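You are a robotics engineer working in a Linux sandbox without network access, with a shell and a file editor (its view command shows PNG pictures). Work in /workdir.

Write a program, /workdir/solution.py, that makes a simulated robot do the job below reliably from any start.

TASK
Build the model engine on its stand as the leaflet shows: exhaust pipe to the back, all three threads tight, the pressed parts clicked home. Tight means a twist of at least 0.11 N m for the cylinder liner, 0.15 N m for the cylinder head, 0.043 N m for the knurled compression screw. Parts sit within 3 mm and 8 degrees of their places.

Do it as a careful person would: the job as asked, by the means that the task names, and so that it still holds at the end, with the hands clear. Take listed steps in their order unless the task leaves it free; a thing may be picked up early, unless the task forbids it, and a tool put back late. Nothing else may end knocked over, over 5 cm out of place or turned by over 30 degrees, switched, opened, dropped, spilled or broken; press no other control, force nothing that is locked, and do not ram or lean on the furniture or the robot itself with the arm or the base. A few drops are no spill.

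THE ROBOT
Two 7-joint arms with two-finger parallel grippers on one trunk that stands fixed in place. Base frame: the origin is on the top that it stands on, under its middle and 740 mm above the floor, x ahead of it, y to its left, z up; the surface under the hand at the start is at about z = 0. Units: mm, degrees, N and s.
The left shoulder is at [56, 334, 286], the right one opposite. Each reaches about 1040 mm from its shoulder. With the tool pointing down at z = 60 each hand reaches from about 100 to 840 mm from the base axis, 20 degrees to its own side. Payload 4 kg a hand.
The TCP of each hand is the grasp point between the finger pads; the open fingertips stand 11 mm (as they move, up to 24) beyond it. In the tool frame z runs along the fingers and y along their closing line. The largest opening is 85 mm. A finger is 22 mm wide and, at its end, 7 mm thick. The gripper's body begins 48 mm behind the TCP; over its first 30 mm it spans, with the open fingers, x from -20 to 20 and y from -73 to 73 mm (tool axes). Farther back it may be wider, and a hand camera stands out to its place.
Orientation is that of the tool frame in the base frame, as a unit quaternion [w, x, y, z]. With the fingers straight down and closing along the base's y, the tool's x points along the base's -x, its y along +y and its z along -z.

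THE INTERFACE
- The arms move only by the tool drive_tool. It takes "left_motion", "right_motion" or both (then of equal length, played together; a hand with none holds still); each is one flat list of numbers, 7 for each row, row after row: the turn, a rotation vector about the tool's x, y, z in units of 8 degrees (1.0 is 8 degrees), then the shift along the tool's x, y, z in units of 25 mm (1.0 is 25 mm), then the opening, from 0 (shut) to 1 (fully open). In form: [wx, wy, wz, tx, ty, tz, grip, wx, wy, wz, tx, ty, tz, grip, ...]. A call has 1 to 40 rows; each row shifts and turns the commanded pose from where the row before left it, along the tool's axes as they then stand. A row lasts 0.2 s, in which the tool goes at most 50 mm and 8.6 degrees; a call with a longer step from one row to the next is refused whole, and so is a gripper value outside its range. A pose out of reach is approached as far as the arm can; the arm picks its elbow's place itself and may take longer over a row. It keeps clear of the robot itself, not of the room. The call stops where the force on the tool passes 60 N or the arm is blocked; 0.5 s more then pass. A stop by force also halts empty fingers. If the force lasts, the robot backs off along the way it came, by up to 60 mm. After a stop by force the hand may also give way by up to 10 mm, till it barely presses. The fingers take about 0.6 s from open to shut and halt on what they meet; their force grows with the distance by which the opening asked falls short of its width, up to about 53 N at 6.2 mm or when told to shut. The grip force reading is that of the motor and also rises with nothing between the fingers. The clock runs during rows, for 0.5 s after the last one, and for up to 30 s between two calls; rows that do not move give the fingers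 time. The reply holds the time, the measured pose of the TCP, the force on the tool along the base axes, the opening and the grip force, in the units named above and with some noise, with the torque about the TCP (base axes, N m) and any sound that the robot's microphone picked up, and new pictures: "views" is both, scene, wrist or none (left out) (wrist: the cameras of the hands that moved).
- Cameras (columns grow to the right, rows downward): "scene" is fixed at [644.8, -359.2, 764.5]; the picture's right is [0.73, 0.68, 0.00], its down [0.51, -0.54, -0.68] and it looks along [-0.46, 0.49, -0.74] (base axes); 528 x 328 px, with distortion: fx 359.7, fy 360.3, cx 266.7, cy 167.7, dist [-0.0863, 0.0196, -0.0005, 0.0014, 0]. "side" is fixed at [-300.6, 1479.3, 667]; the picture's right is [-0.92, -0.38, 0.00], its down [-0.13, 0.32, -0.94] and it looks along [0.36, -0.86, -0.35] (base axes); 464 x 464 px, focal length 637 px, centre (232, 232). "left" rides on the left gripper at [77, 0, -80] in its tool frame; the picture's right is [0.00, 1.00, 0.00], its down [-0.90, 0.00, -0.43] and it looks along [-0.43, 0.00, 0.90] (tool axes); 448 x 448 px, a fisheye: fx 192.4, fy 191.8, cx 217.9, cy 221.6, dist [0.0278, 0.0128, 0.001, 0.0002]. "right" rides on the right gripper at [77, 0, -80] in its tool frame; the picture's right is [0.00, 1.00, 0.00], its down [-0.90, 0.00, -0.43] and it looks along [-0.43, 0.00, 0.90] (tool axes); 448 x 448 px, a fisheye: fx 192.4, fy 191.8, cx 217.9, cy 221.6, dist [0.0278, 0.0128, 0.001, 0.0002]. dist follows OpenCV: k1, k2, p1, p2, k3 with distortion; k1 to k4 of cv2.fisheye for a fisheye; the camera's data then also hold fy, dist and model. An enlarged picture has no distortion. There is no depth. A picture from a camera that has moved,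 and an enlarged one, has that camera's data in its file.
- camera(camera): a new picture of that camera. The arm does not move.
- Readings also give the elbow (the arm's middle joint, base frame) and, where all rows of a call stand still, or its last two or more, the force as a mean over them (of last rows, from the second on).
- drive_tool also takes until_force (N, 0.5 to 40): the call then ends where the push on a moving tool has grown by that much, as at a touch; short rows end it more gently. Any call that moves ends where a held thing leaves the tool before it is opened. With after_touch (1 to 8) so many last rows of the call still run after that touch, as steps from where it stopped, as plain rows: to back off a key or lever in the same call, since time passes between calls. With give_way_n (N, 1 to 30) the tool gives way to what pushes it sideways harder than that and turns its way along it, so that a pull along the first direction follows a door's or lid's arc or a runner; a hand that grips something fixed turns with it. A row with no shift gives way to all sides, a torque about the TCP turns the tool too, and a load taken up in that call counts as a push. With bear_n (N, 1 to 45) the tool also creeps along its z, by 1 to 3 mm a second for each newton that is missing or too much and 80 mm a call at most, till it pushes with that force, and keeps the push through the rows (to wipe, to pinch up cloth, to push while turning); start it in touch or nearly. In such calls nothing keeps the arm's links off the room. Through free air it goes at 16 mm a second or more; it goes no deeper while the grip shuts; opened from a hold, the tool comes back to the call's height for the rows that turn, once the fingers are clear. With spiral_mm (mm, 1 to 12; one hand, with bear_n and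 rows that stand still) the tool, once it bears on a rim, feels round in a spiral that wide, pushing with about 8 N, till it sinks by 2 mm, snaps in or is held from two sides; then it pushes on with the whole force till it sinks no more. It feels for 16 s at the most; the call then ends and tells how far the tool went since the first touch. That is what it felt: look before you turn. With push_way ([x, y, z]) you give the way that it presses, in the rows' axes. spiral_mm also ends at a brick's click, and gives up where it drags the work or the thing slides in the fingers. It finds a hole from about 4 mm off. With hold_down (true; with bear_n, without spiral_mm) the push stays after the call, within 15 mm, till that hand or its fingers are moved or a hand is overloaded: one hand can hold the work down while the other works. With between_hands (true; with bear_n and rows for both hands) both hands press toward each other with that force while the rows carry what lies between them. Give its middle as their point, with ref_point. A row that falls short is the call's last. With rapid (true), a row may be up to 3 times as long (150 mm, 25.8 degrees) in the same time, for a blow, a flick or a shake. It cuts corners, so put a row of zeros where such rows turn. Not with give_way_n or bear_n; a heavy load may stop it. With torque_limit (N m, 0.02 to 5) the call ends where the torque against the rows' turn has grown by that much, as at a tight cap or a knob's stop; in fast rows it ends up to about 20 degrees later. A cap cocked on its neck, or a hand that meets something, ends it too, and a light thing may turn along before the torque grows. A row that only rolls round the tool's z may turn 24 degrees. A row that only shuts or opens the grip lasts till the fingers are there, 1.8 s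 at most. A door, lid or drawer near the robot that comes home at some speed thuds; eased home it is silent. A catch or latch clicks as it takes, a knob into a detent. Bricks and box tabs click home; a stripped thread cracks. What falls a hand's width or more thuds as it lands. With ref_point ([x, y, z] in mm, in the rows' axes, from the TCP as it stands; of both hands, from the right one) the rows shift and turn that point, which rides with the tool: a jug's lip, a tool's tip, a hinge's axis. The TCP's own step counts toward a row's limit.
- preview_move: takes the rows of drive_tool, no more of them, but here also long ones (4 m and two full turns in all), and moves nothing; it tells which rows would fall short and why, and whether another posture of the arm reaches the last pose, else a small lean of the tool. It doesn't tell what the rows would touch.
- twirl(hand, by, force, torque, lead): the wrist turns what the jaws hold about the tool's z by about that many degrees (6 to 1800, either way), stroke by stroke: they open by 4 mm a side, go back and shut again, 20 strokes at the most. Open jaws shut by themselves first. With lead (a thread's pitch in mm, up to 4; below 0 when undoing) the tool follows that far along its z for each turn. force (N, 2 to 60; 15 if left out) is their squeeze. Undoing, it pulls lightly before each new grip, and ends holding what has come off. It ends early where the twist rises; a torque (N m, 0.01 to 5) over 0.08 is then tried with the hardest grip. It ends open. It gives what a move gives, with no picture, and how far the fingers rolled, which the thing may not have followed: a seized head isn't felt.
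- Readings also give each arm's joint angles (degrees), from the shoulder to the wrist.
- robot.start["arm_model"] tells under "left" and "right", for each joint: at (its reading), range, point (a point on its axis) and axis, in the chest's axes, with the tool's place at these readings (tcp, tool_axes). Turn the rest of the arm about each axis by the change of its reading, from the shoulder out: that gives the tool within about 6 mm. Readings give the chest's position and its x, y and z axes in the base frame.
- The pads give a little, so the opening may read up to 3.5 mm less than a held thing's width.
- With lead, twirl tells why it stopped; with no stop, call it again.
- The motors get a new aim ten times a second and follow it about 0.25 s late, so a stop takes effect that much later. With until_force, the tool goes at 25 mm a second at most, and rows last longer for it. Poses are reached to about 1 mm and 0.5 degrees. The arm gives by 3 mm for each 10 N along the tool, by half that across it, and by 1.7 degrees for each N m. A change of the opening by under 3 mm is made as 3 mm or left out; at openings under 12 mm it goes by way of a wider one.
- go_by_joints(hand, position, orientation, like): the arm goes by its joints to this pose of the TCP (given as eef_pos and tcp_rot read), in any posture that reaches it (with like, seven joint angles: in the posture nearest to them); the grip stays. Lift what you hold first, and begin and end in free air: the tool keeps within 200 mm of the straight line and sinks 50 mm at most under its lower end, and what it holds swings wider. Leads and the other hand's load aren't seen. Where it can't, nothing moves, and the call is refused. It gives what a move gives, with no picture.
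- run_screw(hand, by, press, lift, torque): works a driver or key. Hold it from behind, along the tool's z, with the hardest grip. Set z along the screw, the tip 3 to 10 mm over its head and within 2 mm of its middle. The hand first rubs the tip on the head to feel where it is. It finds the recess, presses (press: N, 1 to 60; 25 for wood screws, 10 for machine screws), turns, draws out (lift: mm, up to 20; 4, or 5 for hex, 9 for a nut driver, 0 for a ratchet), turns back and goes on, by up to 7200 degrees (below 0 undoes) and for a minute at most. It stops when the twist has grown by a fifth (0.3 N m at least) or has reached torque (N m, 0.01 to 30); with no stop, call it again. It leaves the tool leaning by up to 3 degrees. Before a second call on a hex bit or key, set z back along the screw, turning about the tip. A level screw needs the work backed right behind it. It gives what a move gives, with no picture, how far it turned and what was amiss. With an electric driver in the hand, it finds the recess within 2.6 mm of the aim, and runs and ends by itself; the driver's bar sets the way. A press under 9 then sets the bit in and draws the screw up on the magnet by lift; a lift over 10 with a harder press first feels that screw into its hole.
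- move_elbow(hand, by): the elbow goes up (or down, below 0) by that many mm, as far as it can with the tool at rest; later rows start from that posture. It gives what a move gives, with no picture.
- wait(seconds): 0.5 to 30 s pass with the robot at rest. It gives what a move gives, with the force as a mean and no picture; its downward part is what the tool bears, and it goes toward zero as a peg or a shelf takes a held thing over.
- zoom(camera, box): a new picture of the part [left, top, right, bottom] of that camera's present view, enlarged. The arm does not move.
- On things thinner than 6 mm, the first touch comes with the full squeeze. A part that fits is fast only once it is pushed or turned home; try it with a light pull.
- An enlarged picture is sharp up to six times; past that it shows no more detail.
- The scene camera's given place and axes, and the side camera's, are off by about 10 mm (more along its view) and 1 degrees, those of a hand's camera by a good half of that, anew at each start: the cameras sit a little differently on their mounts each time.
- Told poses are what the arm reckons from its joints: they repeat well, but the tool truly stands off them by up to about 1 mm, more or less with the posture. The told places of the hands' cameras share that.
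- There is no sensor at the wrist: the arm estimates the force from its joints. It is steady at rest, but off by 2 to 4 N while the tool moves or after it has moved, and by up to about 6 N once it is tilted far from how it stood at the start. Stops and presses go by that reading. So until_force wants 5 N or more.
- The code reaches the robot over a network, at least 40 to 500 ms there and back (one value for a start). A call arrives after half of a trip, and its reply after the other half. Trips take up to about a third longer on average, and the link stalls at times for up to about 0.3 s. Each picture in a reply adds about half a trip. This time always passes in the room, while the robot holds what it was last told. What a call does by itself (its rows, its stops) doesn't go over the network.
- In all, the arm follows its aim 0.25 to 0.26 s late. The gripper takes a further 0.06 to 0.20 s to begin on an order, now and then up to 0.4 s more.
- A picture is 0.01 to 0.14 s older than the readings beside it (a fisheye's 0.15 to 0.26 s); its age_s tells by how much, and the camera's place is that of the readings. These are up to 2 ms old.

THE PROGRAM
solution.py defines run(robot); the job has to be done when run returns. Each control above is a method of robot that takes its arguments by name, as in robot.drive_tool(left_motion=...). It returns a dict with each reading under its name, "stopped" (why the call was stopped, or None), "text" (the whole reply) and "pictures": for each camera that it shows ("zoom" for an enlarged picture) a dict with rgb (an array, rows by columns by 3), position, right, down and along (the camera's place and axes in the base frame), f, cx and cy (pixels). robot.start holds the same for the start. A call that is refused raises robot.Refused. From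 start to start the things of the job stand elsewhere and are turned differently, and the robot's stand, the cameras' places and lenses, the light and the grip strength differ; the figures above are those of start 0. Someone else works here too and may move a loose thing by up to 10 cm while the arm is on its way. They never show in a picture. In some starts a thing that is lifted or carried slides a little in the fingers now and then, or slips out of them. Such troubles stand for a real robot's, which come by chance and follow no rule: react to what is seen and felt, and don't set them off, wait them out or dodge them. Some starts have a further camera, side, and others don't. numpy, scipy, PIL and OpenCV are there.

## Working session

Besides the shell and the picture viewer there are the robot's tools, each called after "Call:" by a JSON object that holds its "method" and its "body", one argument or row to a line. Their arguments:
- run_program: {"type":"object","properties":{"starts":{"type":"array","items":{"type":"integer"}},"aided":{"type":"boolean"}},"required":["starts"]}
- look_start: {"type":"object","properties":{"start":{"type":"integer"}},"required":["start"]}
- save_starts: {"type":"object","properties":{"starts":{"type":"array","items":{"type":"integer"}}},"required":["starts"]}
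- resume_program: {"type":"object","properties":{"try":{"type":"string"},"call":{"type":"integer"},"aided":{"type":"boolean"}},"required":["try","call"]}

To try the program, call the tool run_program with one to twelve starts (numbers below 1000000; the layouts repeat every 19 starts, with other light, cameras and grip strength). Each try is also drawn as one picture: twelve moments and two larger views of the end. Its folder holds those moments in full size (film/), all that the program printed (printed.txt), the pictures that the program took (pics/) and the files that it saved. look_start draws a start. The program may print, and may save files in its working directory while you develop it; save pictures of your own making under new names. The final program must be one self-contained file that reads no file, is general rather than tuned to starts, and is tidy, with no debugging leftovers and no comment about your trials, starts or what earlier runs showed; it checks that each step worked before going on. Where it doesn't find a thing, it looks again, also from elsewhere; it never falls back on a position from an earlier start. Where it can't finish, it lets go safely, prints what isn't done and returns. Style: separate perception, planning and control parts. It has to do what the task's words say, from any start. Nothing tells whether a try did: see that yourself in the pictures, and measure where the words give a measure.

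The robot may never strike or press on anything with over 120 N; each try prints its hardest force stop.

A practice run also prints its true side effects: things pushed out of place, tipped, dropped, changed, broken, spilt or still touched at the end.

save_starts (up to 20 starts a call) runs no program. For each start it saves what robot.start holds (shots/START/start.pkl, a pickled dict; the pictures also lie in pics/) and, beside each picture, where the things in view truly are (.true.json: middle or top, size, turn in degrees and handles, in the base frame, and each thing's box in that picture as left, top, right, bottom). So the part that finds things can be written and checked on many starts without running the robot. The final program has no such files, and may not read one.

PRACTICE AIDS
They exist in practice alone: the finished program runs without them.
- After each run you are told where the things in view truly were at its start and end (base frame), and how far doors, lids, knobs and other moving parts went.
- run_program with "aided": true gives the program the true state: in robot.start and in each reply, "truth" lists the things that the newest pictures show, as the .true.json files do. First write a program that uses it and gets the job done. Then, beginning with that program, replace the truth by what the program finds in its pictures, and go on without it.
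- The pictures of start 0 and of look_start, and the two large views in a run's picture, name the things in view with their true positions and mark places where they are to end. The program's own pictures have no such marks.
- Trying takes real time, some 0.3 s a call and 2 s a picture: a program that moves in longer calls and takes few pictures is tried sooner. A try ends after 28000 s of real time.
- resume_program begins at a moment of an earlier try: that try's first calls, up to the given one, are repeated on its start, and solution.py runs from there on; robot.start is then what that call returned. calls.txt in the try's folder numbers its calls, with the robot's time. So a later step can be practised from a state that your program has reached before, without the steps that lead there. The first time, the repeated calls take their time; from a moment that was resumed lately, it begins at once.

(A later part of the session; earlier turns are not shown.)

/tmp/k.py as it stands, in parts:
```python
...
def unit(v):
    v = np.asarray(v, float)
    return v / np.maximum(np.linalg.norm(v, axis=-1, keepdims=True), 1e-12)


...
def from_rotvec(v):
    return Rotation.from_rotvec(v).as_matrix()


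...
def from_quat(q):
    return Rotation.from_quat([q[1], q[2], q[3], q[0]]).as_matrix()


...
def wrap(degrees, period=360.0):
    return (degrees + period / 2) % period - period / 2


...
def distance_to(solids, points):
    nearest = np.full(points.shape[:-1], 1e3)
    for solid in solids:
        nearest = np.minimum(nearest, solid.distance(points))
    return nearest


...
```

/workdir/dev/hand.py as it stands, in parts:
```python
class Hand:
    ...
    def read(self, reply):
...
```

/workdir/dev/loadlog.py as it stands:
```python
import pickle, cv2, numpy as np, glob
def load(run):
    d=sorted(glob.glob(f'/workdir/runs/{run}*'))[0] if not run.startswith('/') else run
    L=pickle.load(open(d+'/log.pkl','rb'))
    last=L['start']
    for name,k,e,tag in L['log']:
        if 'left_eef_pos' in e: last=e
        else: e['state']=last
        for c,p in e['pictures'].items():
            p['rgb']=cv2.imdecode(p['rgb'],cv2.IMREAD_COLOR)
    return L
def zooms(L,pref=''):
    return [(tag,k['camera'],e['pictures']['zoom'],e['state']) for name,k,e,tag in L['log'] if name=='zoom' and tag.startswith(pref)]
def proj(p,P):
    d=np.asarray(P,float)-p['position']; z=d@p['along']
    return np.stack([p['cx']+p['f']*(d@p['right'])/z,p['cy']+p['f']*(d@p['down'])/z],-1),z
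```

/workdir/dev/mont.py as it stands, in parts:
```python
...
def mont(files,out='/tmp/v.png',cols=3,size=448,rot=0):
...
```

Call:
{"method": "run_program", "body": {
  "starts": [1,2,5,7,8,9,12,14,15,18],
  "aided": true
}}

```text
start 1: the program ran to its end; ended at 238 s after 113 calls; force stops 0; side effects: none; picture: runs/009_start1/film.png
truly, at the start (base frame, mm): exhaust ring middle [265.0, 287.0, 21.0], turned -55.0 degrees; finned jacket middle [377.0, 190.0, 26.0], turned 165.0 degrees; fuel tank middle [396.0, -207.0, 45.0], turned -54.0 degrees; cylinder liner middle [87.0, 218.0, 16.0], turned 122.0 degrees; contra piston middle [370.0, 280.0, 23.0], turned -90.0 degrees; cylinder head middle [183.0, -313.0, 20.0], turned 27.0 degrees; knurled compression screw middle [375.0, -270.0, 29.0], turned -90.0 degrees; intake venturi middle [460.0, 192.0, 8.0], turned -3.0 degrees; air filter middle [355.0, -54.0, 27.0], turned 148.0 degrees; tank cap middle [282.0, -225.0, 22.0], turned -43.0 degrees; model engine leaflet middle [589.0, -50.0, 133.0], turned -93.0 degrees; engine crankcase middle [275.0, 10.0, 59.0], turned -90.0 degrees; engine board middle [315.0, 10.0, 15.0], turned -90.0 degrees; club t-shirt middle [444.0, -465.0, 35.0], its own corners (two of the hem, then the upper outer ends) [[363.0, -461.0, 2.0], [439.0, -442.0, 1.0], [460.0, -563.0, 1.0], [383.0, -392.0, 3.0]], the middle of its top edge [535.0, -518.0, 2.0], 17% lying open
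truly, at the end (base frame, mm): exhaust ring middle [265.0, 287.0, 21.0], turned -55.0 degrees; finned jacket middle [377.0, 190.0, 26.0], turned 165.0 degrees; fuel tank middle [396.0, -207.0, 45.0], turned -54.0 degrees; cylinder liner middle [87.0, 218.0, 16.0], turned 122.0 degrees; contra piston middle [370.0, 280.0, 23.0], turned -90.0 degrees; cylinder head middle [183.0, -313.0, 20.0], turned 27.0 degrees; knurled compression screw middle [375.0, -270.0, 29.0], turned -90.0 degrees; intake venturi middle [460.0, 192.0, 8.0], turned -3.0 degrees; air filter middle [355.0, -54.0, 27.0], turned 148.0 degrees; tank cap middle [282.0, -225.0, 22.0], turned -43.0 degrees
no view cylinder head
no view cylinder liner

start 2: the program ran to its end; ended at 247 s after 121 calls; force stops 0; side effects: none; picture: runs/009_start2/film.png
truly, at the start (base frame, mm): exhaust ring middle [215.0, 287.0, 21.0], turned -55.0 degrees; finned jacket middle [274.0, 164.0, 26.0], turned 142.0 degrees; fuel tank middle [268.0, -157.0, 45.0], turned 66.0 degrees; cylinder liner middle [87.0, 184.0, 16.0], turned -147.0 degrees; contra piston middle [320.0, 280.0, 23.0], turned -90.0 degrees; cylinder head middle [132.0, -275.0, 21.0], turned -103.0 degrees; knurled compression screw middle [325.0, -270.0, 29.0], turned -90.0 degrees; intake venturi middle [372.0, -6.0, 23.0], turned -169.0 degrees; air filter middle [352.0, 147.0, 27.0], turned 124.0 degrees; tank cap middle [256.0, -333.0, 12.0], turned -47.0 degrees; model engine leaflet middle [511.0, -52.0, 133.0], turned -89.0 degrees; engine board middle [265.0, 10.0, 15.0], turned -90.0 degrees; engine crankcase middle [225.0, 10.0, 59.0], turned -90.0 degrees
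truly, at the end (base frame, mm): exhaust ring middle [215.0, 287.0, 21.0], turned -55.0 degrees; finned jacket middle [274.0, 164.0, 26.0], turned 142.0 degrees; fuel tank middle [268.0, -157.0, 45.0], turned 66.0 degrees; cylinder liner middle [87.0, 184.0, 16.0], turned -147.0 degrees; contra piston middle [320.0, 280.0, 23.0], turned -90.0 degrees; cylinder head middle [132.0, -275.0, 21.0], turned -103.0 degrees; knurled compression screw middle [325.0, -270.0, 29.0], turned -90.0 degrees; intake venturi middle [372.0, -6.0, 23.0], turned -169.0 degrees; air filter middle [352.0, 147.0, 27.0], turned 124.0 degrees; tank cap middle [256.0, -333.0, 12.0], turned -47.0 degrees
no view cylinder head

start 5: the program ran to its end; ended at 242 s after 120 calls; force stops 0; side effects: none; picture: runs/009_start5/film.png
truly, at the start (base frame, mm): exhaust ring middle [215.0, 287.0, 21.0], turned -55.0 degrees; finned jacket middle [357.0, -60.0, 26.0], turned -33.0 degrees; fuel tank middle [363.0, -150.0, 45.0], turned -177.0 degrees; cylinder liner middle [173.0, 209.0, 31.0], turned 52.0 degrees; contra piston middle [320.0, 280.0, 23.0], turned -90.0 degrees; cylinder head middle [231.0, -148.0, 27.0], turned -134.0 degrees; knurled compression screw middle [325.0, -270.0, 29.0], turned -90.0 degrees; intake venturi middle [384.0, -8.0, 23.0], turned -94.0 degrees; air filter middle [376.0, 233.0, 27.0], turned -79.0 degrees; tank cap middle [205.0, -297.0, 22.0], turned -109.0 degrees; model engine leaflet middle [548.0, 33.0, 133.0], turned -91.0 degrees; engine board middle [265.0, 10.0, 15.0], turned -90.0 degrees; engine crankcase middle [225.0, 10.0, 59.0], turned -90.0 degrees
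truly, at the end (base frame, mm): exhaust ring middle [215.0, 287.0, 21.0], turned -55.0 degrees; finned jacket middle [357.0, -60.0, 26.0], turned -33.0 degrees; fuel tank middle [363.0, -150.0, 45.0], turned -177.0 degrees; cylinder liner middle [173.0, 209.0, 31.0], turned 52.0 degrees; contra piston middle [320.0, 280.0, 23.0], turned -90.0 degrees; cylinder head middle [231.0, -148.0, 27.0], turned -134.0 degrees; knurled compression screw middle [325.0, -270.0, 29.0], turned -90.0 degrees; intake venturi middle [384.0, -8.0, 23.0], turned -94.0 degrees; air filter middle [376.0, 233.0, 27.0], turned -79.0 degrees; tank cap middle [205.0, -297.0, 22.0], turned -109.0 degrees

start 7: the program ran to its end; ended at 272 s after 117 calls; force stops 0; side effects: none; picture: runs/009_start7/film.png
truly, at the start (base frame, mm): exhaust ring middle [265.0, 187.0, 21.0], turned -55.0 degrees; finned jacket middle [371.0, 116.0, 26.0], turned 100.0 degrees; fuel tank middle [410.0, -219.0, 45.0], turned -47.0 degrees; cylinder liner middle [155.0, -114.0, 16.0], turned 119.0 degrees; contra piston middle [370.0, 180.0, 23.0], turned -90.0 degrees; cylinder head middle [237.0, -282.0, 27.0], turned 111.0 degrees; knurled compression screw middle [375.0, -370.0, 29.0], turned -90.0 degrees; intake venturi middle [344.0, -261.0, 23.0], turned 101.0 degrees; air filter middle [431.0, -302.0, 27.0], turned 163.0 degrees; tank cap middle [254.0, -452.0, 7.0], turned 111.0 degrees; club t-shirt middle [444.0, -565.0, 35.0], its own corners (two of the hem, then the upper outer ends) [[363.0, -561.0, 2.0], [439.0, -542.0, 1.0], [460.0, -663.0, 1.0], [383.0, -492.0, 3.0]], the middle of its top edge [535.0, -618.0, 2.0], 17% lying open; model engine leaflet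 middle [588.0, -22.0, 133.0], turned -84.0 degrees; engine crankcase middle [275.0, -90.0, 59.0], turned -90.0 degrees; engine board middle [315.0, -90.0, 15.0], turned -90.0 degrees; carbon arm middle [658.0, -785.0, 213.0], turned -176.0 degrees
truly, at the end (base frame, mm): exhaust ring middle [265.0, 187.0, 21.0], turned -55.0 degrees; finned jacket middle [371.0, 116.0, 26.0], turned 100.0 degrees; fuel tank middle [410.0, -219.0, 45.0], turned -47.0 degrees; cylinder liner middle [155.0, -114.0, 16.0], turned 119.0 degrees; contra piston middle [370.0, 180.0, 23.0], turned -90.0 degrees; cylinder head middle [237.0, -282.0, 27.0], turned 111.0 degrees; knurled compression screw middle [375.0, -370.0, 29.0], turned -90.0 degrees; intake venturi middle [344.0, -261.0, 23.0], turned 101.0 degrees; air filter middle [431.0, -302.0, 27.0], turned 163.0 degrees; tank cap middle [254.0, -452.0, 7.0], turned 111.0 degrees
no view tank cap

start 8: the program ran to its end; ended at 244 s after 123 calls; force stops 0; side effects: none; picture: runs/009_start8/film.png
truly, at the start (base frame, mm): exhaust ring middle [265.0, 287.0, 21.0], turned -55.0 degrees; finned jacket middle [388.0, -56.0, 26.0], turned 90.0 degrees; fuel tank middle [364.0, -179.0, 45.0], turned -112.0 degrees; cylinder liner middle [275.0, 164.0, 31.0], turned 82.0 degrees; contra piston middle [370.0, 280.0, 23.0], turned -90.0 degrees; cylinder head middle [218.0, -336.0, 20.0], turned -49.0 degrees; knurled compression screw middle [375.0, -270.0, 29.0], turned -90.0 degrees; intake venturi middle [427.0, -192.0, 23.0], turned 175.0 degrees; air filter middle [416.0, 207.0, 27.0], turned -105.0 degrees; tank cap middle [229.0, -251.0, 22.0], turned -109.0 degrees; model engine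 leaflet middle [577.0, 122.0, 133.0], turned -97.0 degrees; engine crankcase middle [275.0, 10.0, 59.0], turned -90.0 degrees; engine board middle [315.0, 10.0, 15.0], turned -90.0 degrees; club t-shirt middle [444.0, -465.0, 35.0], its own corners (two of the hem, then the upper outer ends) [[363.0, -460.0, 2.0], [439.0, -442.0, 1.0], [460.0, -563.0, 1.0], [383.0, -392.0, 3.0]], the middle of its top edge [536.0, -518.0, 2.0], 17% lying open
truly, at the end (base frame, mm): exhaust ring middle [265.0, 287.0, 21.0], turned -55.0 degrees; finned jacket middle [388.0, -56.0, 26.0], turned 90.0 degrees; fuel tank middle [364.0, -179.0, 45.0], turned -112.0 degrees; cylinder liner middle [275.0, 164.0, 31.0], turned 82.0 degrees; contra piston middle [370.0, 280.0, 23.0], turned -90.0 degrees; cylinder head middle [218.0, -336.0, 20.0], turned -49.0 degrees; knurled compression screw middle [375.0, -270.0, 29.0], turned -90.0 degrees; intake venturi middle [427.0, -192.0, 23.0], turned 175.0 degrees; air filter middle [416.0, 207.0, 27.0], turned -105.0 degrees; tank cap middle [229.0, -251.0, 22.0], turned -109.0 degrees

start 9: the program ran to its end; ended at 266 s after 118 calls; force stops 0; side effects: none; picture: runs/009_start9/film.png
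truly, at the start (base frame, mm): exhaust ring middle [265.0, 287.0, 21.0], turned -55.0 degrees; finned jacket middle [418.0, 182.0, 26.0], turned -147.0 degrees; fuel tank middle [431.0, -112.0, 45.0], turned 164.0 degrees; cylinder liner middle [176.0, -14.0, 23.0], turned 161.0 degrees; contra piston middle [370.0, 280.0, 23.0], turned -90.0 degrees; cylinder head middle [262.0, -350.0, 12.0], turned 45.0 degrees; knurled compression screw middle [375.0, -270.0, 29.0], turned -90.0 degrees; intake venturi middle [424.0, 107.0, 23.0], turned -170.0 degrees; air filter middle [420.0, 8.0, 27.0], turned 91.0 degrees; tank cap middle [291.0, -147.0, 22.0], turned 91.0 degrees; model engine leaflet middle [596.0, 51.0, 133.0], turned -87.0 degrees; engine crankcase middle [275.0, 10.0, 59.0], turned -90.0 degrees; engine board middle [315.0, 10.0, 15.0], turned -90.0 degrees; club t-shirt middle [444.0, -465.0, 35.0], its own corners (two of the hem, then the upper outer ends) [[363.0, -461.0, 2.0], [439.0, -442.0, 1.0], [460.0, -563.0, 1.0], [383.0, -392.0, 3.0]], the middle of its top edge [535.0, -518.0, 2.0], 17% lying open
truly, at the end (base frame, mm): exhaust ring middle [265.0, 287.0, 21.0], turned -55.0 degrees; finned jacket middle [418.0, 182.0, 26.0], turned -147.0 degrees; fuel tank middle [431.0, -112.0, 45.0], turned 164.0 degrees; cylinder liner middle [176.0, -14.0, 23.0], turned 161.0 degrees; contra piston middle [370.0, 280.0, 23.0], turned -90.0 degrees; cylinder head middle [262.0, -350.0, 12.0], turned 45.0 degrees; knurled compression screw middle [375.0, -270.0, 29.0], turned -90.0 degrees; intake venturi middle [424.0, 107.0, 23.0], turned -170.0 degrees; air filter middle [420.0, 8.0, 27.0], turned 91.0 degrees; tank cap middle [291.0,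 -147.0, 22.0], turned 91.0 degrees

start 12: the program ran to its end; ended at 297 s after 122 calls; force stops 0; side effects: none; picture: runs/009_start12/film.png
truly, at the start (base frame, mm): exhaust ring middle [265.0, 287.0, 21.0], turned -55.0 degrees; finned jacket middle [384.0, 200.0, 26.0], turned 165.0 degrees; fuel tank middle [423.0, -164.0, 45.0], turned 98.0 degrees; cylinder liner middle [169.0, 149.0, 20.0], turned 120.0 degrees; contra piston middle [370.0, 280.0, 23.0], turned -90.0 degrees; cylinder head middle [216.0, -237.0, 27.0], turned 2.0 degrees; knurled compression screw middle [375.0, -270.0, 29.0], turned -90.0 degrees; intake venturi middle [413.0, -49.0, 23.0], turned -154.0 degrees; air filter middle [471.0, 87.0, 12.0], turned 86.0 degrees; tank cap middle [173.0, -144.0, 7.0], turned -143.0 degrees; model engine leaflet middle [584.0, -44.0, 133.0], turned -90.0 degrees; engine crankcase middle [275.0, 10.0, 59.0], turned -90.0 degrees; engine board middle [315.0, 10.0, 15.0], turned -90.0 degrees
truly, at the end (base frame, mm): exhaust ring middle [265.0, 287.0, 21.0], turned -55.0 degrees; finned jacket middle [384.0, 200.0, 26.0], turned 165.0 degrees; fuel tank middle [423.0, -164.0, 45.0], turned 98.0 degrees; cylinder liner middle [169.0, 149.0, 20.0], turned 120.0 degrees; contra piston middle [370.0, 280.0, 23.0], turned -90.0 degrees; cylinder head middle [289.0, -267.0, 27.0], turned 80.0 degrees; knurled compression screw middle [375.0, -270.0, 29.0], turned -90.0 degrees; intake venturi middle [413.0, -49.0, 23.0], turned -154.0 degrees; air filter middle [471.0, 87.0, 12.0], turned 86.0 degrees; tank cap middle [173.0, -144.0, 7.0], turned -143.0 degrees

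start 14: the program ran to its end; ended at 234 s after 116 calls; force stops 0; side effects: none; picture: runs/009_start14/film.png
truly, at the start (base frame, mm): exhaust ring middle [265.0, 287.0, 21.0], turned -55.0 degrees; finned jacket middle [425.0, 96.0, 26.0], turned -80.0 degrees; fuel tank middle [374.0, 32.0, 45.0], turned 78.0 degrees; cylinder liner middle [149.0, 190.0, 16.0], turned 171.0 degrees; contra piston middle [370.0, 280.0, 23.0], turned -90.0 degrees; cylinder head middle [168.0, -281.0, 12.0], turned 6.0 degrees; knurled compression screw middle [375.0, -270.0, 29.0], turned -90.0 degrees; intake venturi middle [344.0, -85.0, 23.0], turned 163.0 degrees; air filter middle [479.0, 20.0, 12.0], turned 137.0 degrees; tank cap middle [295.0, -194.0, 22.0], turned 78.0 degrees; model engine leaflet middle [587.0, 7.0, 133.0], turned -92.0 degrees; engine crankcase middle [275.0, 10.0, 59.0], turned -90.0 degrees; engine board middle [315.0, 10.0, 15.0], turned -90.0 degrees
truly, at the end (base frame, mm): exhaust ring middle [265.0, 287.0, 21.0], turned -55.0 degrees; finned jacket middle [425.0, 96.0, 26.0], turned -80.0 degrees; fuel tank middle [374.0, 32.0, 45.0], turned 78.0 degrees; cylinder liner middle [149.0, 190.0, 16.0], turned 171.0 degrees; contra piston middle [370.0, 280.0, 23.0], turned -90.0 degrees; cylinder head middle [168.0, -281.0, 12.0], turned 6.0 degrees; knurled compression screw middle [375.0, -270.0, 29.0], turned -90.0 degrees; intake venturi middle [344.0, -85.0, 23.0], turned 163.0 degrees; air filter middle [479.0, 20.0, 12.0], turned 137.0 degrees; tank cap middle [295.0, -194.0, 22.0], turned 78.0 degrees
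no view cylinder head

start 15: the program ran to its end; ended at 244 s after 120 calls; force stops 0; side effects: none; picture: runs/009_start15/film.png
truly, at the start (base frame, mm): exhaust ring middle [265.0, 337.0, 21.0], turned -55.0 degrees; finned jacket middle [371.0, 129.0, 26.0], turned -53.0 degrees; fuel tank middle [396.0, -75.0, 45.0], turned 159.0 degrees; cylinder liner middle [214.0, 219.0, 31.0], turned -144.0 degrees; contra piston middle [370.0, 330.0, 23.0], turned -90.0 degrees; cylinder head middle [149.0, -94.0, 12.0], turned -120.0 degrees; knurled compression screw middle [375.0, -220.0, 29.0], turned -90.0 degrees; intake venturi middle [395.0, 270.0, 23.0], turned 149.0 degrees; air filter middle [366.0, 20.0, 27.0], turned 15.0 degrees; tank cap middle [234.0, -289.0, 11.0], turned 31.0 degrees; model engine leaflet middle [594.0, 125.0, 133.0], turned -86.0 degrees; engine board middle [315.0, 60.0, 15.0], turned -90.0 degrees; engine crankcase middle [275.0, 60.0, 59.0], turned -90.0 degrees; club t-shirt middle [444.0, -415.0, 35.0], its own corners (two of the hem, then the upper outer ends) [[363.0, -411.0, 2.0], [439.0, -392.0, 1.0], [460.0, -513.0, 1.0], [383.0, -342.0, 3.0]], the middle of its top edge [535.0, -468.0, 2.0], 17% lying open
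truly, at the end (base frame, mm): exhaust ring middle [265.0, 337.0, 21.0], turned -55.0 degrees; finned jacket middle [371.0, 129.0, 26.0], turned -53.0 degrees; fuel tank middle [396.0, -75.0, 45.0], turned 159.0 degrees; cylinder liner middle [214.0, 219.0, 31.0], turned -144.0 degrees; contra piston middle [370.0, 330.0, 23.0], turned -90.0 degrees; cylinder head middle [149.0, -94.0, 12.0], turned -120.0 degrees; knurled compression screw middle [375.0, -220.0, 29.0], turned -90.0 degrees; intake venturi middle [395.0, 270.0, 23.0], turned 149.0 degrees; air filter middle [366.0, 20.0, 27.0], turned 15.0 degrees; tank cap middle [234.0, -289.0, 11.0], turned 31.0 degrees

start 18: the program ran to its end; ended at 283 s after 117 calls; force stops 0; side effects: none; picture: runs/009_start18/film.png
truly, at the start (base frame, mm): exhaust ring middle [265.0, 237.0, 21.0], turned -55.0 degrees; finned jacket middle [421.0, 89.0, 26.0], turned 147.0 degrees; fuel tank middle [416.0, -236.0, 45.0], turned 32.0 degrees; cylinder liner middle [134.0, -15.0, 16.0], turned 130.0 degrees; contra piston middle [370.0, 230.0, 23.0], turned -90.0 degrees; cylinder head middle [346.0, -390.0, 19.0], turned -108.0 degrees; knurled compression screw middle [375.0, -320.0, 29.0], turned -90.0 degrees; intake venturi middle [427.0, -153.0, 23.0], turned -121.0 degrees; air filter middle [462.0, -98.0, 12.0], turned 85.0 degrees; tank cap middle [257.0, -176.0, 22.0], turned 121.0 degrees; model engine leaflet middle [610.0, -2.0, 133.0], turned -91.0 degrees; club t-shirt middle [444.0, -515.0, 35.0], its own corners (two of the hem, then the upper outer ends) [[363.0, -511.0, 2.0], [439.0, -492.0, 1.0], [460.0, -613.0, 1.0], [383.0, -442.0, 3.0]], the middle of its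 top edge [535.0, -568.0, 2.0], 17% lying open; engine crankcase middle [275.0, -40.0, 59.0], turned -90.0 degrees; engine board middle [315.0, -40.0, 15.0], turned -90.0 degrees
truly, at the end (base frame, mm): exhaust ring middle [265.0, 237.0, 21.0], turned -55.0 degrees; finned jacket middle [421.0, 89.0, 26.0], turned 147.0 degrees; fuel tank middle [416.0, -236.0, 45.0], turned 32.0 degrees; cylinder liner middle [134.0, -15.0, 16.0], turned 130.0 degrees; contra piston middle [370.0, 230.0, 23.0], turned -90.0 degrees; cylinder head middle [346.0, -390.0, 19.0], turned -108.0 degrees; knurled compression screw middle [375.0, -320.0, 29.0], turned -90.0 degrees; intake venturi middle [427.0, -153.0, 23.0], turned -121.0 degrees; air filter middle [462.0, -98.0, 12.0], turned 85.0 degrees; tank cap middle [257.0, -176.0, 22.0], turned 121.0 degrees
```

```bash
cd /workdir/dev; python3 - <<'EOF'
from loadlog import *; from mont import mont
ims=[]
for n,runs in (('cylinder head',['008_start16','009_start8','009_start5']),('tank cap',['009_start7','009_start15','009_start2']),('air filter',['009_start18','009_start14','009_start9']),('cylinder liner',['009_start9','009_start5']),('knurled',['009_start5'])):
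    for r in runs:
        z=zooms(load(r),n); ims+=[a[2]['rgb'] for a in z][:2]
mont(ims,cols=6,size=260)
EOF
```

```text
(no output)
```

View /tmp/v.png

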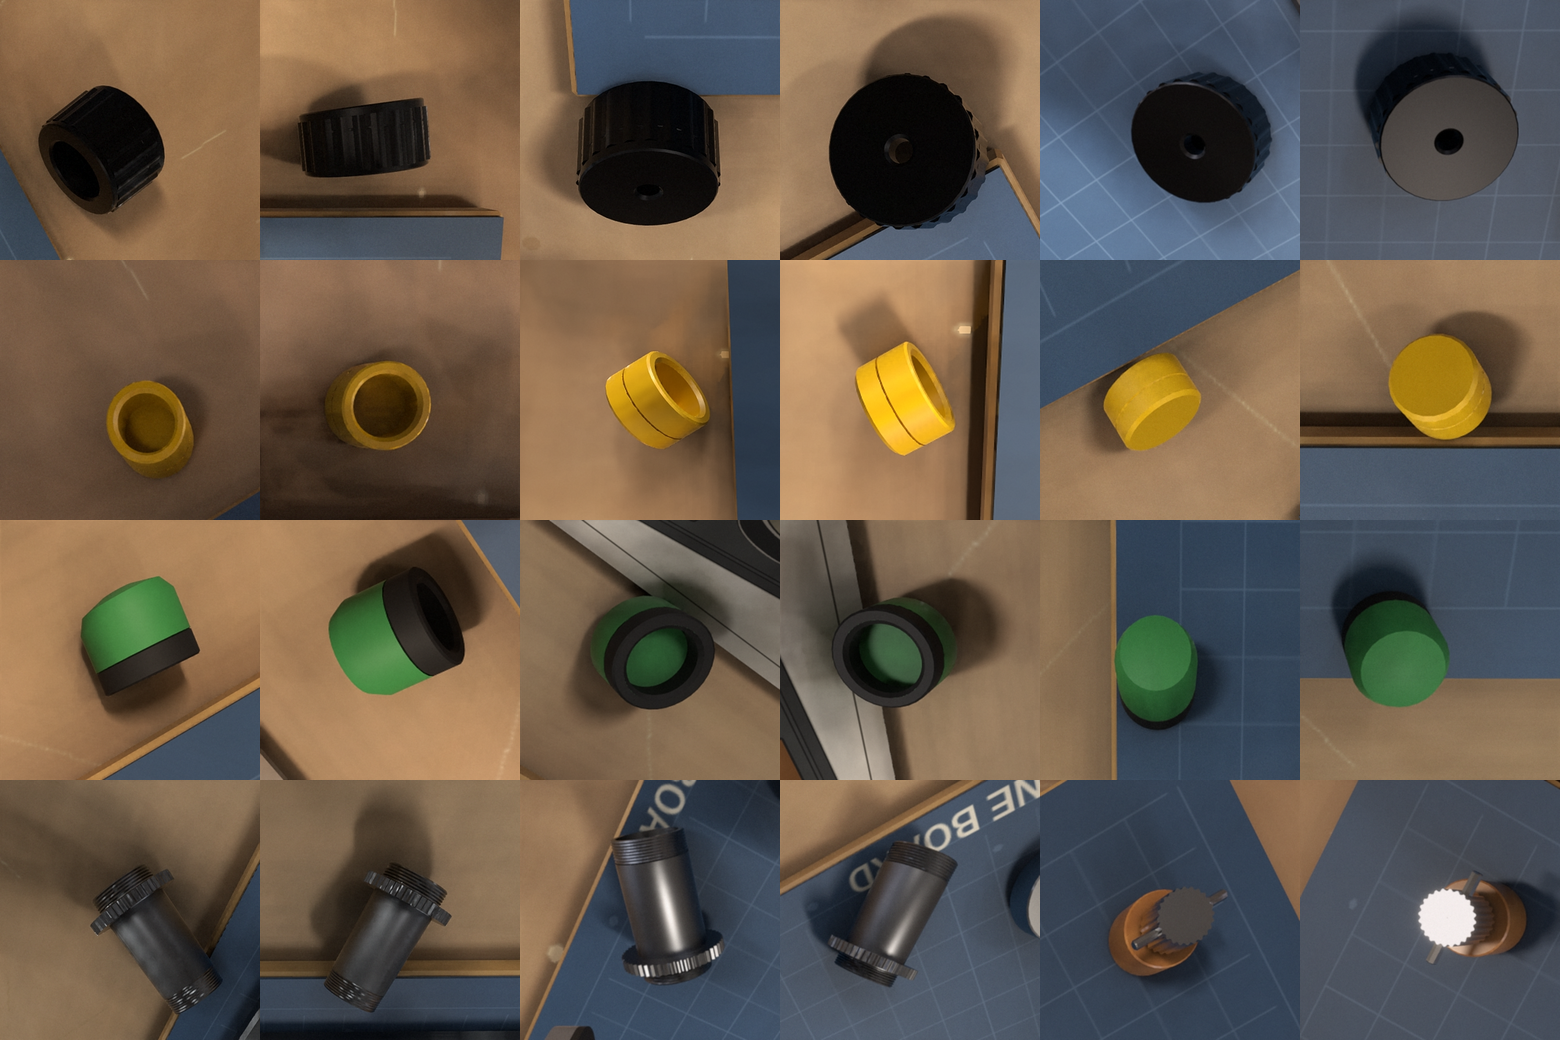

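```bash
cd /workdir/dev; cat > view.py <<'EOF'


# ----------------------------------------------------------------------------
# Perception: pictures, edges and the fitting of shapes to them
# ----------------------------------------------------------------------------

class View:
    """An enlarged picture with its camera; the hand's mount correction is applied on use."""

    BINS = 8

    def __init__(self, picture, hand):
        self.rgb, self.hand = picture["rgb"], hand
        self.told_place = np.array(picture["position"], float)
        self.told_axes = np.column_stack([picture["right"], picture["down"], picture["along"]])
        self.f, self.centre = float(picture["f"]), np.array([picture["cx"], picture["cy"]], float) - 0.5
        self.size = np.array(self.rgb.shape[1::-1])
        self.p, self.R, self.width = hand.p.copy(), hand.R.copy(), hand.width
        self.blockers = []
        self._gradient = self._edge_distance = None

    def camera(self, mount=None):
        mount = self.hand.mount if mount is None else mount
        return self.told_place + self.told_axes @ mount[:3], self.told_axes @ from_rotvec(mount[3:])

    @property
    def place(self):
        return self.camera()[0]

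    def project(self, points, mount=None):
        place, axes = self.camera(mount)
        v = (points - place) @ axes
        return v[..., :2] / np.maximum(v[..., 2:], 1.0) * self.f + self.centre

    def rays(self, pixels):
        flat = (np.asarray(pixels, float) - self.centre) / self.f
        return np.concatenate([flat, np.ones(flat.shape[:-1] + (1,))], axis=-1) @ self.camera()[1].T

    def on_plane(self, pixels, height):
        rays, place = self.rays(pixels), self.place
        return place + rays * ((height - place[2]) / np.minimum(rays[..., 2:], -1e-3))

    def scale(self, point):
        """Pixels for each millimetre at this point."""
        place, axes = self.camera()
        return self.f / max((point - place) @ axes[:, 2], 1.0)

    def inside(self, pixels, border=3):
        return ((pixels > border) & (pixels < self.size - 1 - border)).all(axis=-1)

    def gradient(self):
        """The colour gradient's structure tensor, as three planes."""
        if self._gradient is None:
            image = cv2.GaussianBlur(np.log(self.rgb.astype(np.float32) + 22), (0, 0), 1.1)
            gx, gy = (cv2.Sobel(image, cv2.CV_32F, *order, scale=1 / 8) for order in ((1, 0), (0, 1)))
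            self._gradient = np.dstack([(gx * gx).sum(2), (gx * gy).sum(2), (gy * gy).sum(2)])
        return self._gradient

    def edge_distance(self):
        """For faint and for clear edges of each direction, the distance to the nearest one."""
        if self._edge_distance is None:
            xx, xy, yy = self.gradient().transpose(2, 0, 1)
            strength = np.sqrt((xx + yy + np.hypot(xx - yy, 2 * xy)) / 2)
            angle = 0.5 * np.arctan2(2 * xy, xx - yy)
            v, u = np.indices(strength.shape, dtype=np.float32)
            du, dv = np.cos(angle), np.sin(angle)
            ridge = np.ones(strength.shape, bool)
            for side in (-1, 1):
                ridge &= strength >= cv2.remap(strength, u + side * du, v + side * dv, cv2.INTER_LINEAR)
            floor = max(0.014, 3.2 * float(np.median(strength)))
            maps = np.empty((2, self.BINS) + strength.shape, np.float32)
            for level, least in enumerate((floor, max(0.06, 2 * floor))):
                edges = ridge & (strength > least)
                count, labels, stats, _ = cv2.connectedComponentsWithStats(edges.astype(np.uint8))
                edges &= stats[labels, cv2.CC_STAT_AREA] >= 8
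                for b in range(self.BINS):
                    near = np.abs(wrap(np.degrees(angle) - b * 180 / self.BINS, 180)) < 21
                    maps[level, b] = cv2.distanceTransform((~(edges & near)).astype(np.uint8), cv2.DIST_L2, 3)
            self._edge_distance = maps
        return self._edge_distance

    def trace(self, points, tangents):
        """Where edge points show: their pixels, their normals and which are in sight."""
        pixels = self.project(points)
        along = self.project(points + 0.1 * tangents) - pixels
        normals = unit(along[:, ::-1] * [1, -1])
        seen = self.inside(pixels)
        if self.blockers and seen.any():
            rays = self.place - points
            steps = points[:, None] + unit(rays)[:, None] * np.arange(2.0, 110, 2.5)[:, None]
            seen &= distance_to(self.blockers, steps).min(axis=1) > 0
        length = np.linalg.norm(along, axis=1) * 10 / self.scale(points.mean(axis=0))
        return pixels, normals, seen * length

    def support(self, pixels, normals, blur):
        """From 0 to 1, how well the picture bears out edges at these pixels (..., n, 2)."""
        bins = np.round(np.arctan2(normals[:, 1], normals[:, 0]) / np.pi * self.BINS).astype(int) % self.BINS
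        u, v = np.moveaxis(np.clip(np.round(pixels).astype(int), 0, self.size - 1), -1, 0)
        faint, clear = self.edge_distance()[:, bins, v, u]
        return 0.6 * np.exp(-0.5 * (faint / blur) ** 2) + 0.4 * np.exp(-0.5 * (clear / blur) ** 2)

    def snap(self, pixels, normals, reach):
        """The likeliest edge along each normal: its pixel and a weight."""
        offsets = np.arange(-np.ceil(2.5 * reach) - 1, np.ceil(2.5 * reach) + 1.1, 1.0)
        samples = (pixels[:, None] + normals[:, None] * offsets[:, None]).astype(np.float32)
        xx, xy, yy = cv2.remap(self.gradient(), samples, None, cv2.INTER_LINEAR).transpose(2, 0, 1)
        nx, ny = normals[:, :1], normals[:, 1:]
        across = np.maximum(xx * nx * nx + 2 * xy * nx * ny + yy * ny * ny, 0)
        g = np.sqrt(across)
        before, here, after = g[:, :-2], g[:, 1:-1], g[:, 2:]
        peak = (here >= before) & (here > after) & (across > 0.75 * (xx + yy))[:, 1:-1] & (here > 0.012)
        weight = here / (here + 0.06)
        best = np.argmax(peak * weight * np.exp(-0.5 * (offsets[1:-1] / reach) ** 2), axis=1)
        pick = np.arange(len(pixels)), best
        fine = 0.5 * (before[pick] - after[pick]) / np.minimum(before[pick] - 2 * here[pick] + after[pick], -1e-9)
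        return pixels + normals * (offsets[1:-1][best] + np.clip(fine, -1, 1))[:, None], (peak * weight)[pick]


def circle(radius, height, centre=(0.0, 0.0), spacing=1.2):
    angle = np.linspace(0, 2 * np.pi, max(12, int(2 * np.pi * radius / spacing)), endpoint=False)
    cos, sin, zero = np.cos(angle), np.sin(angle), np.zeros(len(angle))
    return np.column_stack([centre[0] + radius * cos, centre[1] + radius * sin, zero + height]), \
        np.column_stack([-sin, cos, zero])


def segment(a, b, spacing=1.2):
    a, b = np.array(a, float), np.array(b, float)
    count = max(1, int(round(np.linalg.norm(b - a) / spacing)))
    return a + (np.arange(count)[:, None] + 0.5) / count * (b - a), np.tile(unit(b - a), (count, 1))


def joined(pieces):
    return np.vstack([piece[0] for piece in pieces]), np.vstack([piece[1] for piece in pieces])
EOF
cat > devlib.py <<'EOF'
import sys,time; sys.path.insert(0,'/workdir/dev')
from loadlog import *; from mont import mont
def lib(*names):
    g=sys._getframe(1).f_globals
    exec(compile(''.join(open('/workdir/dev/'+n+'.py').read() for n in names),'lib','exec'),g)
    open('/tmp/lib.py','w').write(''.join(open('/workdir/dev/'+n+'.py').read() for n in names))
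np.set_printoptions(precision=2,suppress=True,linewidth=170)
class FH:
    def __init__(s,name): s.name=name; s.mount=np.zeros(6)
def views_of(L,pref,hands,View,from_quat):
    out=[]
    for tag,h,p,e in zooms(L,pref):
        H=hands[h]; H.p=np.array(e[h+'_eef_pos']); H.R=from_quat(e[h+'_tcp_rot']); H.width=e[h+'_width']
        out.append(View(p,H))
    return out
def draw(v,P,k=2,col=(255,255,0),im=None):
    if im is None: im=cv2.resize(v.rgb,None,fx=k,fy=k,interpolation=cv2.INTER_CUBIC)
    for u,w in v.project(P): cv2.circle(im,(int(round((u+.5)*k-.5)),int(round((w+.5)*k-.5))),0 if k<3 else 1,col,-1)
    return im
RUNS=['008_start0','009_start1/','009_start2','009_start5','009_start7','009_start8','009_start9','009_start12','009_start14','009_start15','008_start16','009_start18']
EOF
sed -i "s#glob.glob(f'/workdir/runs/{run}\*')#glob.glob(f'/workdir/runs/{run}' if run.endswith('/') else f'/workdir/runs/{run}*')#" loadlog.py
cat > m_stand.py <<'EOF'
from devlib import *
lib('a_geom','kin','space','view')
G=dict(px=49.2,py=99.2,pz=10,cy=10,pr=9.3,ph=88,br=17.5,bri=14,bh=62,iy=60,ir=9,iri=6.3,ih=56,ty=-65,tr=25,tri=22,th=24,
  wx=32,wy=25,wz=32,wcy=10,lx=30,ly=17,lz=36)
def model(g):
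    P=[]
    cs=[(-g['px'],-g['py']),(g['px'],-g['py']),(g['px'],g['py']),(-g['px'],g['py'])]
    def seg(a,b,n): 
        a,b=np.array(a,float),np.array(b,float); return a+(np.arange(n)[:,None]+.5)/n*(b-a),np.tile(unit(b-a),(n,1))
    def cir(r,h,y,n):
        a=np.linspace(0,2*np.pi,n,endpoint=False); return np.c_[r*np.cos(a),y+r*np.sin(a),h+0*a],np.c_[-np.sin(a),np.cos(a),0*a]
    for i in range(4): P.append(seg((*cs[i],g['pz']),(*cs[(i+1)%4],g['pz']),40))
    P+= [cir(g['pr'],g['ph'],g['cy'],50),cir(g['br'],g['bh'],g['cy'],60),cir(g['bri'],g['bh'],g['cy'],50),cir(g['ir'],g['ih'],g['iy'],40),cir(g['iri'],g['ih'],g['iy'],40),cir(g['tr'],g['th'],g['ty'],60),cir(g['tri'],g['th'],g['ty'],60)]
    for s in (-1,1):
        P.append(seg((s*g['wx'],g['wcy']-g['wy'],g['wz']),(s*g['wx'],g['wcy']+g['wy'],g['wz']),25))
        P.append(seg((s*g['lx'],g['wcy']-g['ly'],g['lz']),(s*g['lx'],g['wcy']+g['ly'],g['lz']),20))
        for t in (-1,1):
            P.append(seg((s*g['wx'],g['wcy']+t*g['wy'],g['wz']),(s*(g['wx']-11),g['wcy']+t*g['wy'],g['wz']),8))
            P.append(seg((s*g['lx'],g['wcy']+t*g['ly'],g['lz']),(s*(g['lx']-10),g['wcy']+t*g['ly'],g['lz']),8))
    return joined(P)
if __name__=='__main__':
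    L=load('009_start5'); hands={h:FH(h) for h in('left','right')}
    V=views_of(L,'stand',hands,View,from_quat); T={t['name']:t for t in L['start']['truth']}
    o=np.array(T['engine crankcase']['centre'])*[1,1,0]+[0,-5,15]
    P,Tn=model(G); ims=[]
    for v in V[:4]:
        px,nr,w=v.trace(P+o,Tn); sh=np.stack(np.meshgrid(np.arange(-24,25,2),np.arange(-24,25,2)),-1).reshape(-1,2)
        s=(v.support(px+sh[:,None],nr,2.0)*w).sum(1)/w.sum(); b=sh[s.argmax()]; print(b,s.max()); v.centre=v.centre+b
        ims.append(draw(v,P+o))
    mont(ims,cols=2,size=800)
EOF
python3 m_stand.py
```

```text
[10 -2] 0.7257121176046266
[12  0] 0.7277274486821614
[8 2] 0.6819883694588402
[10  0] 0.6604448644207375
```

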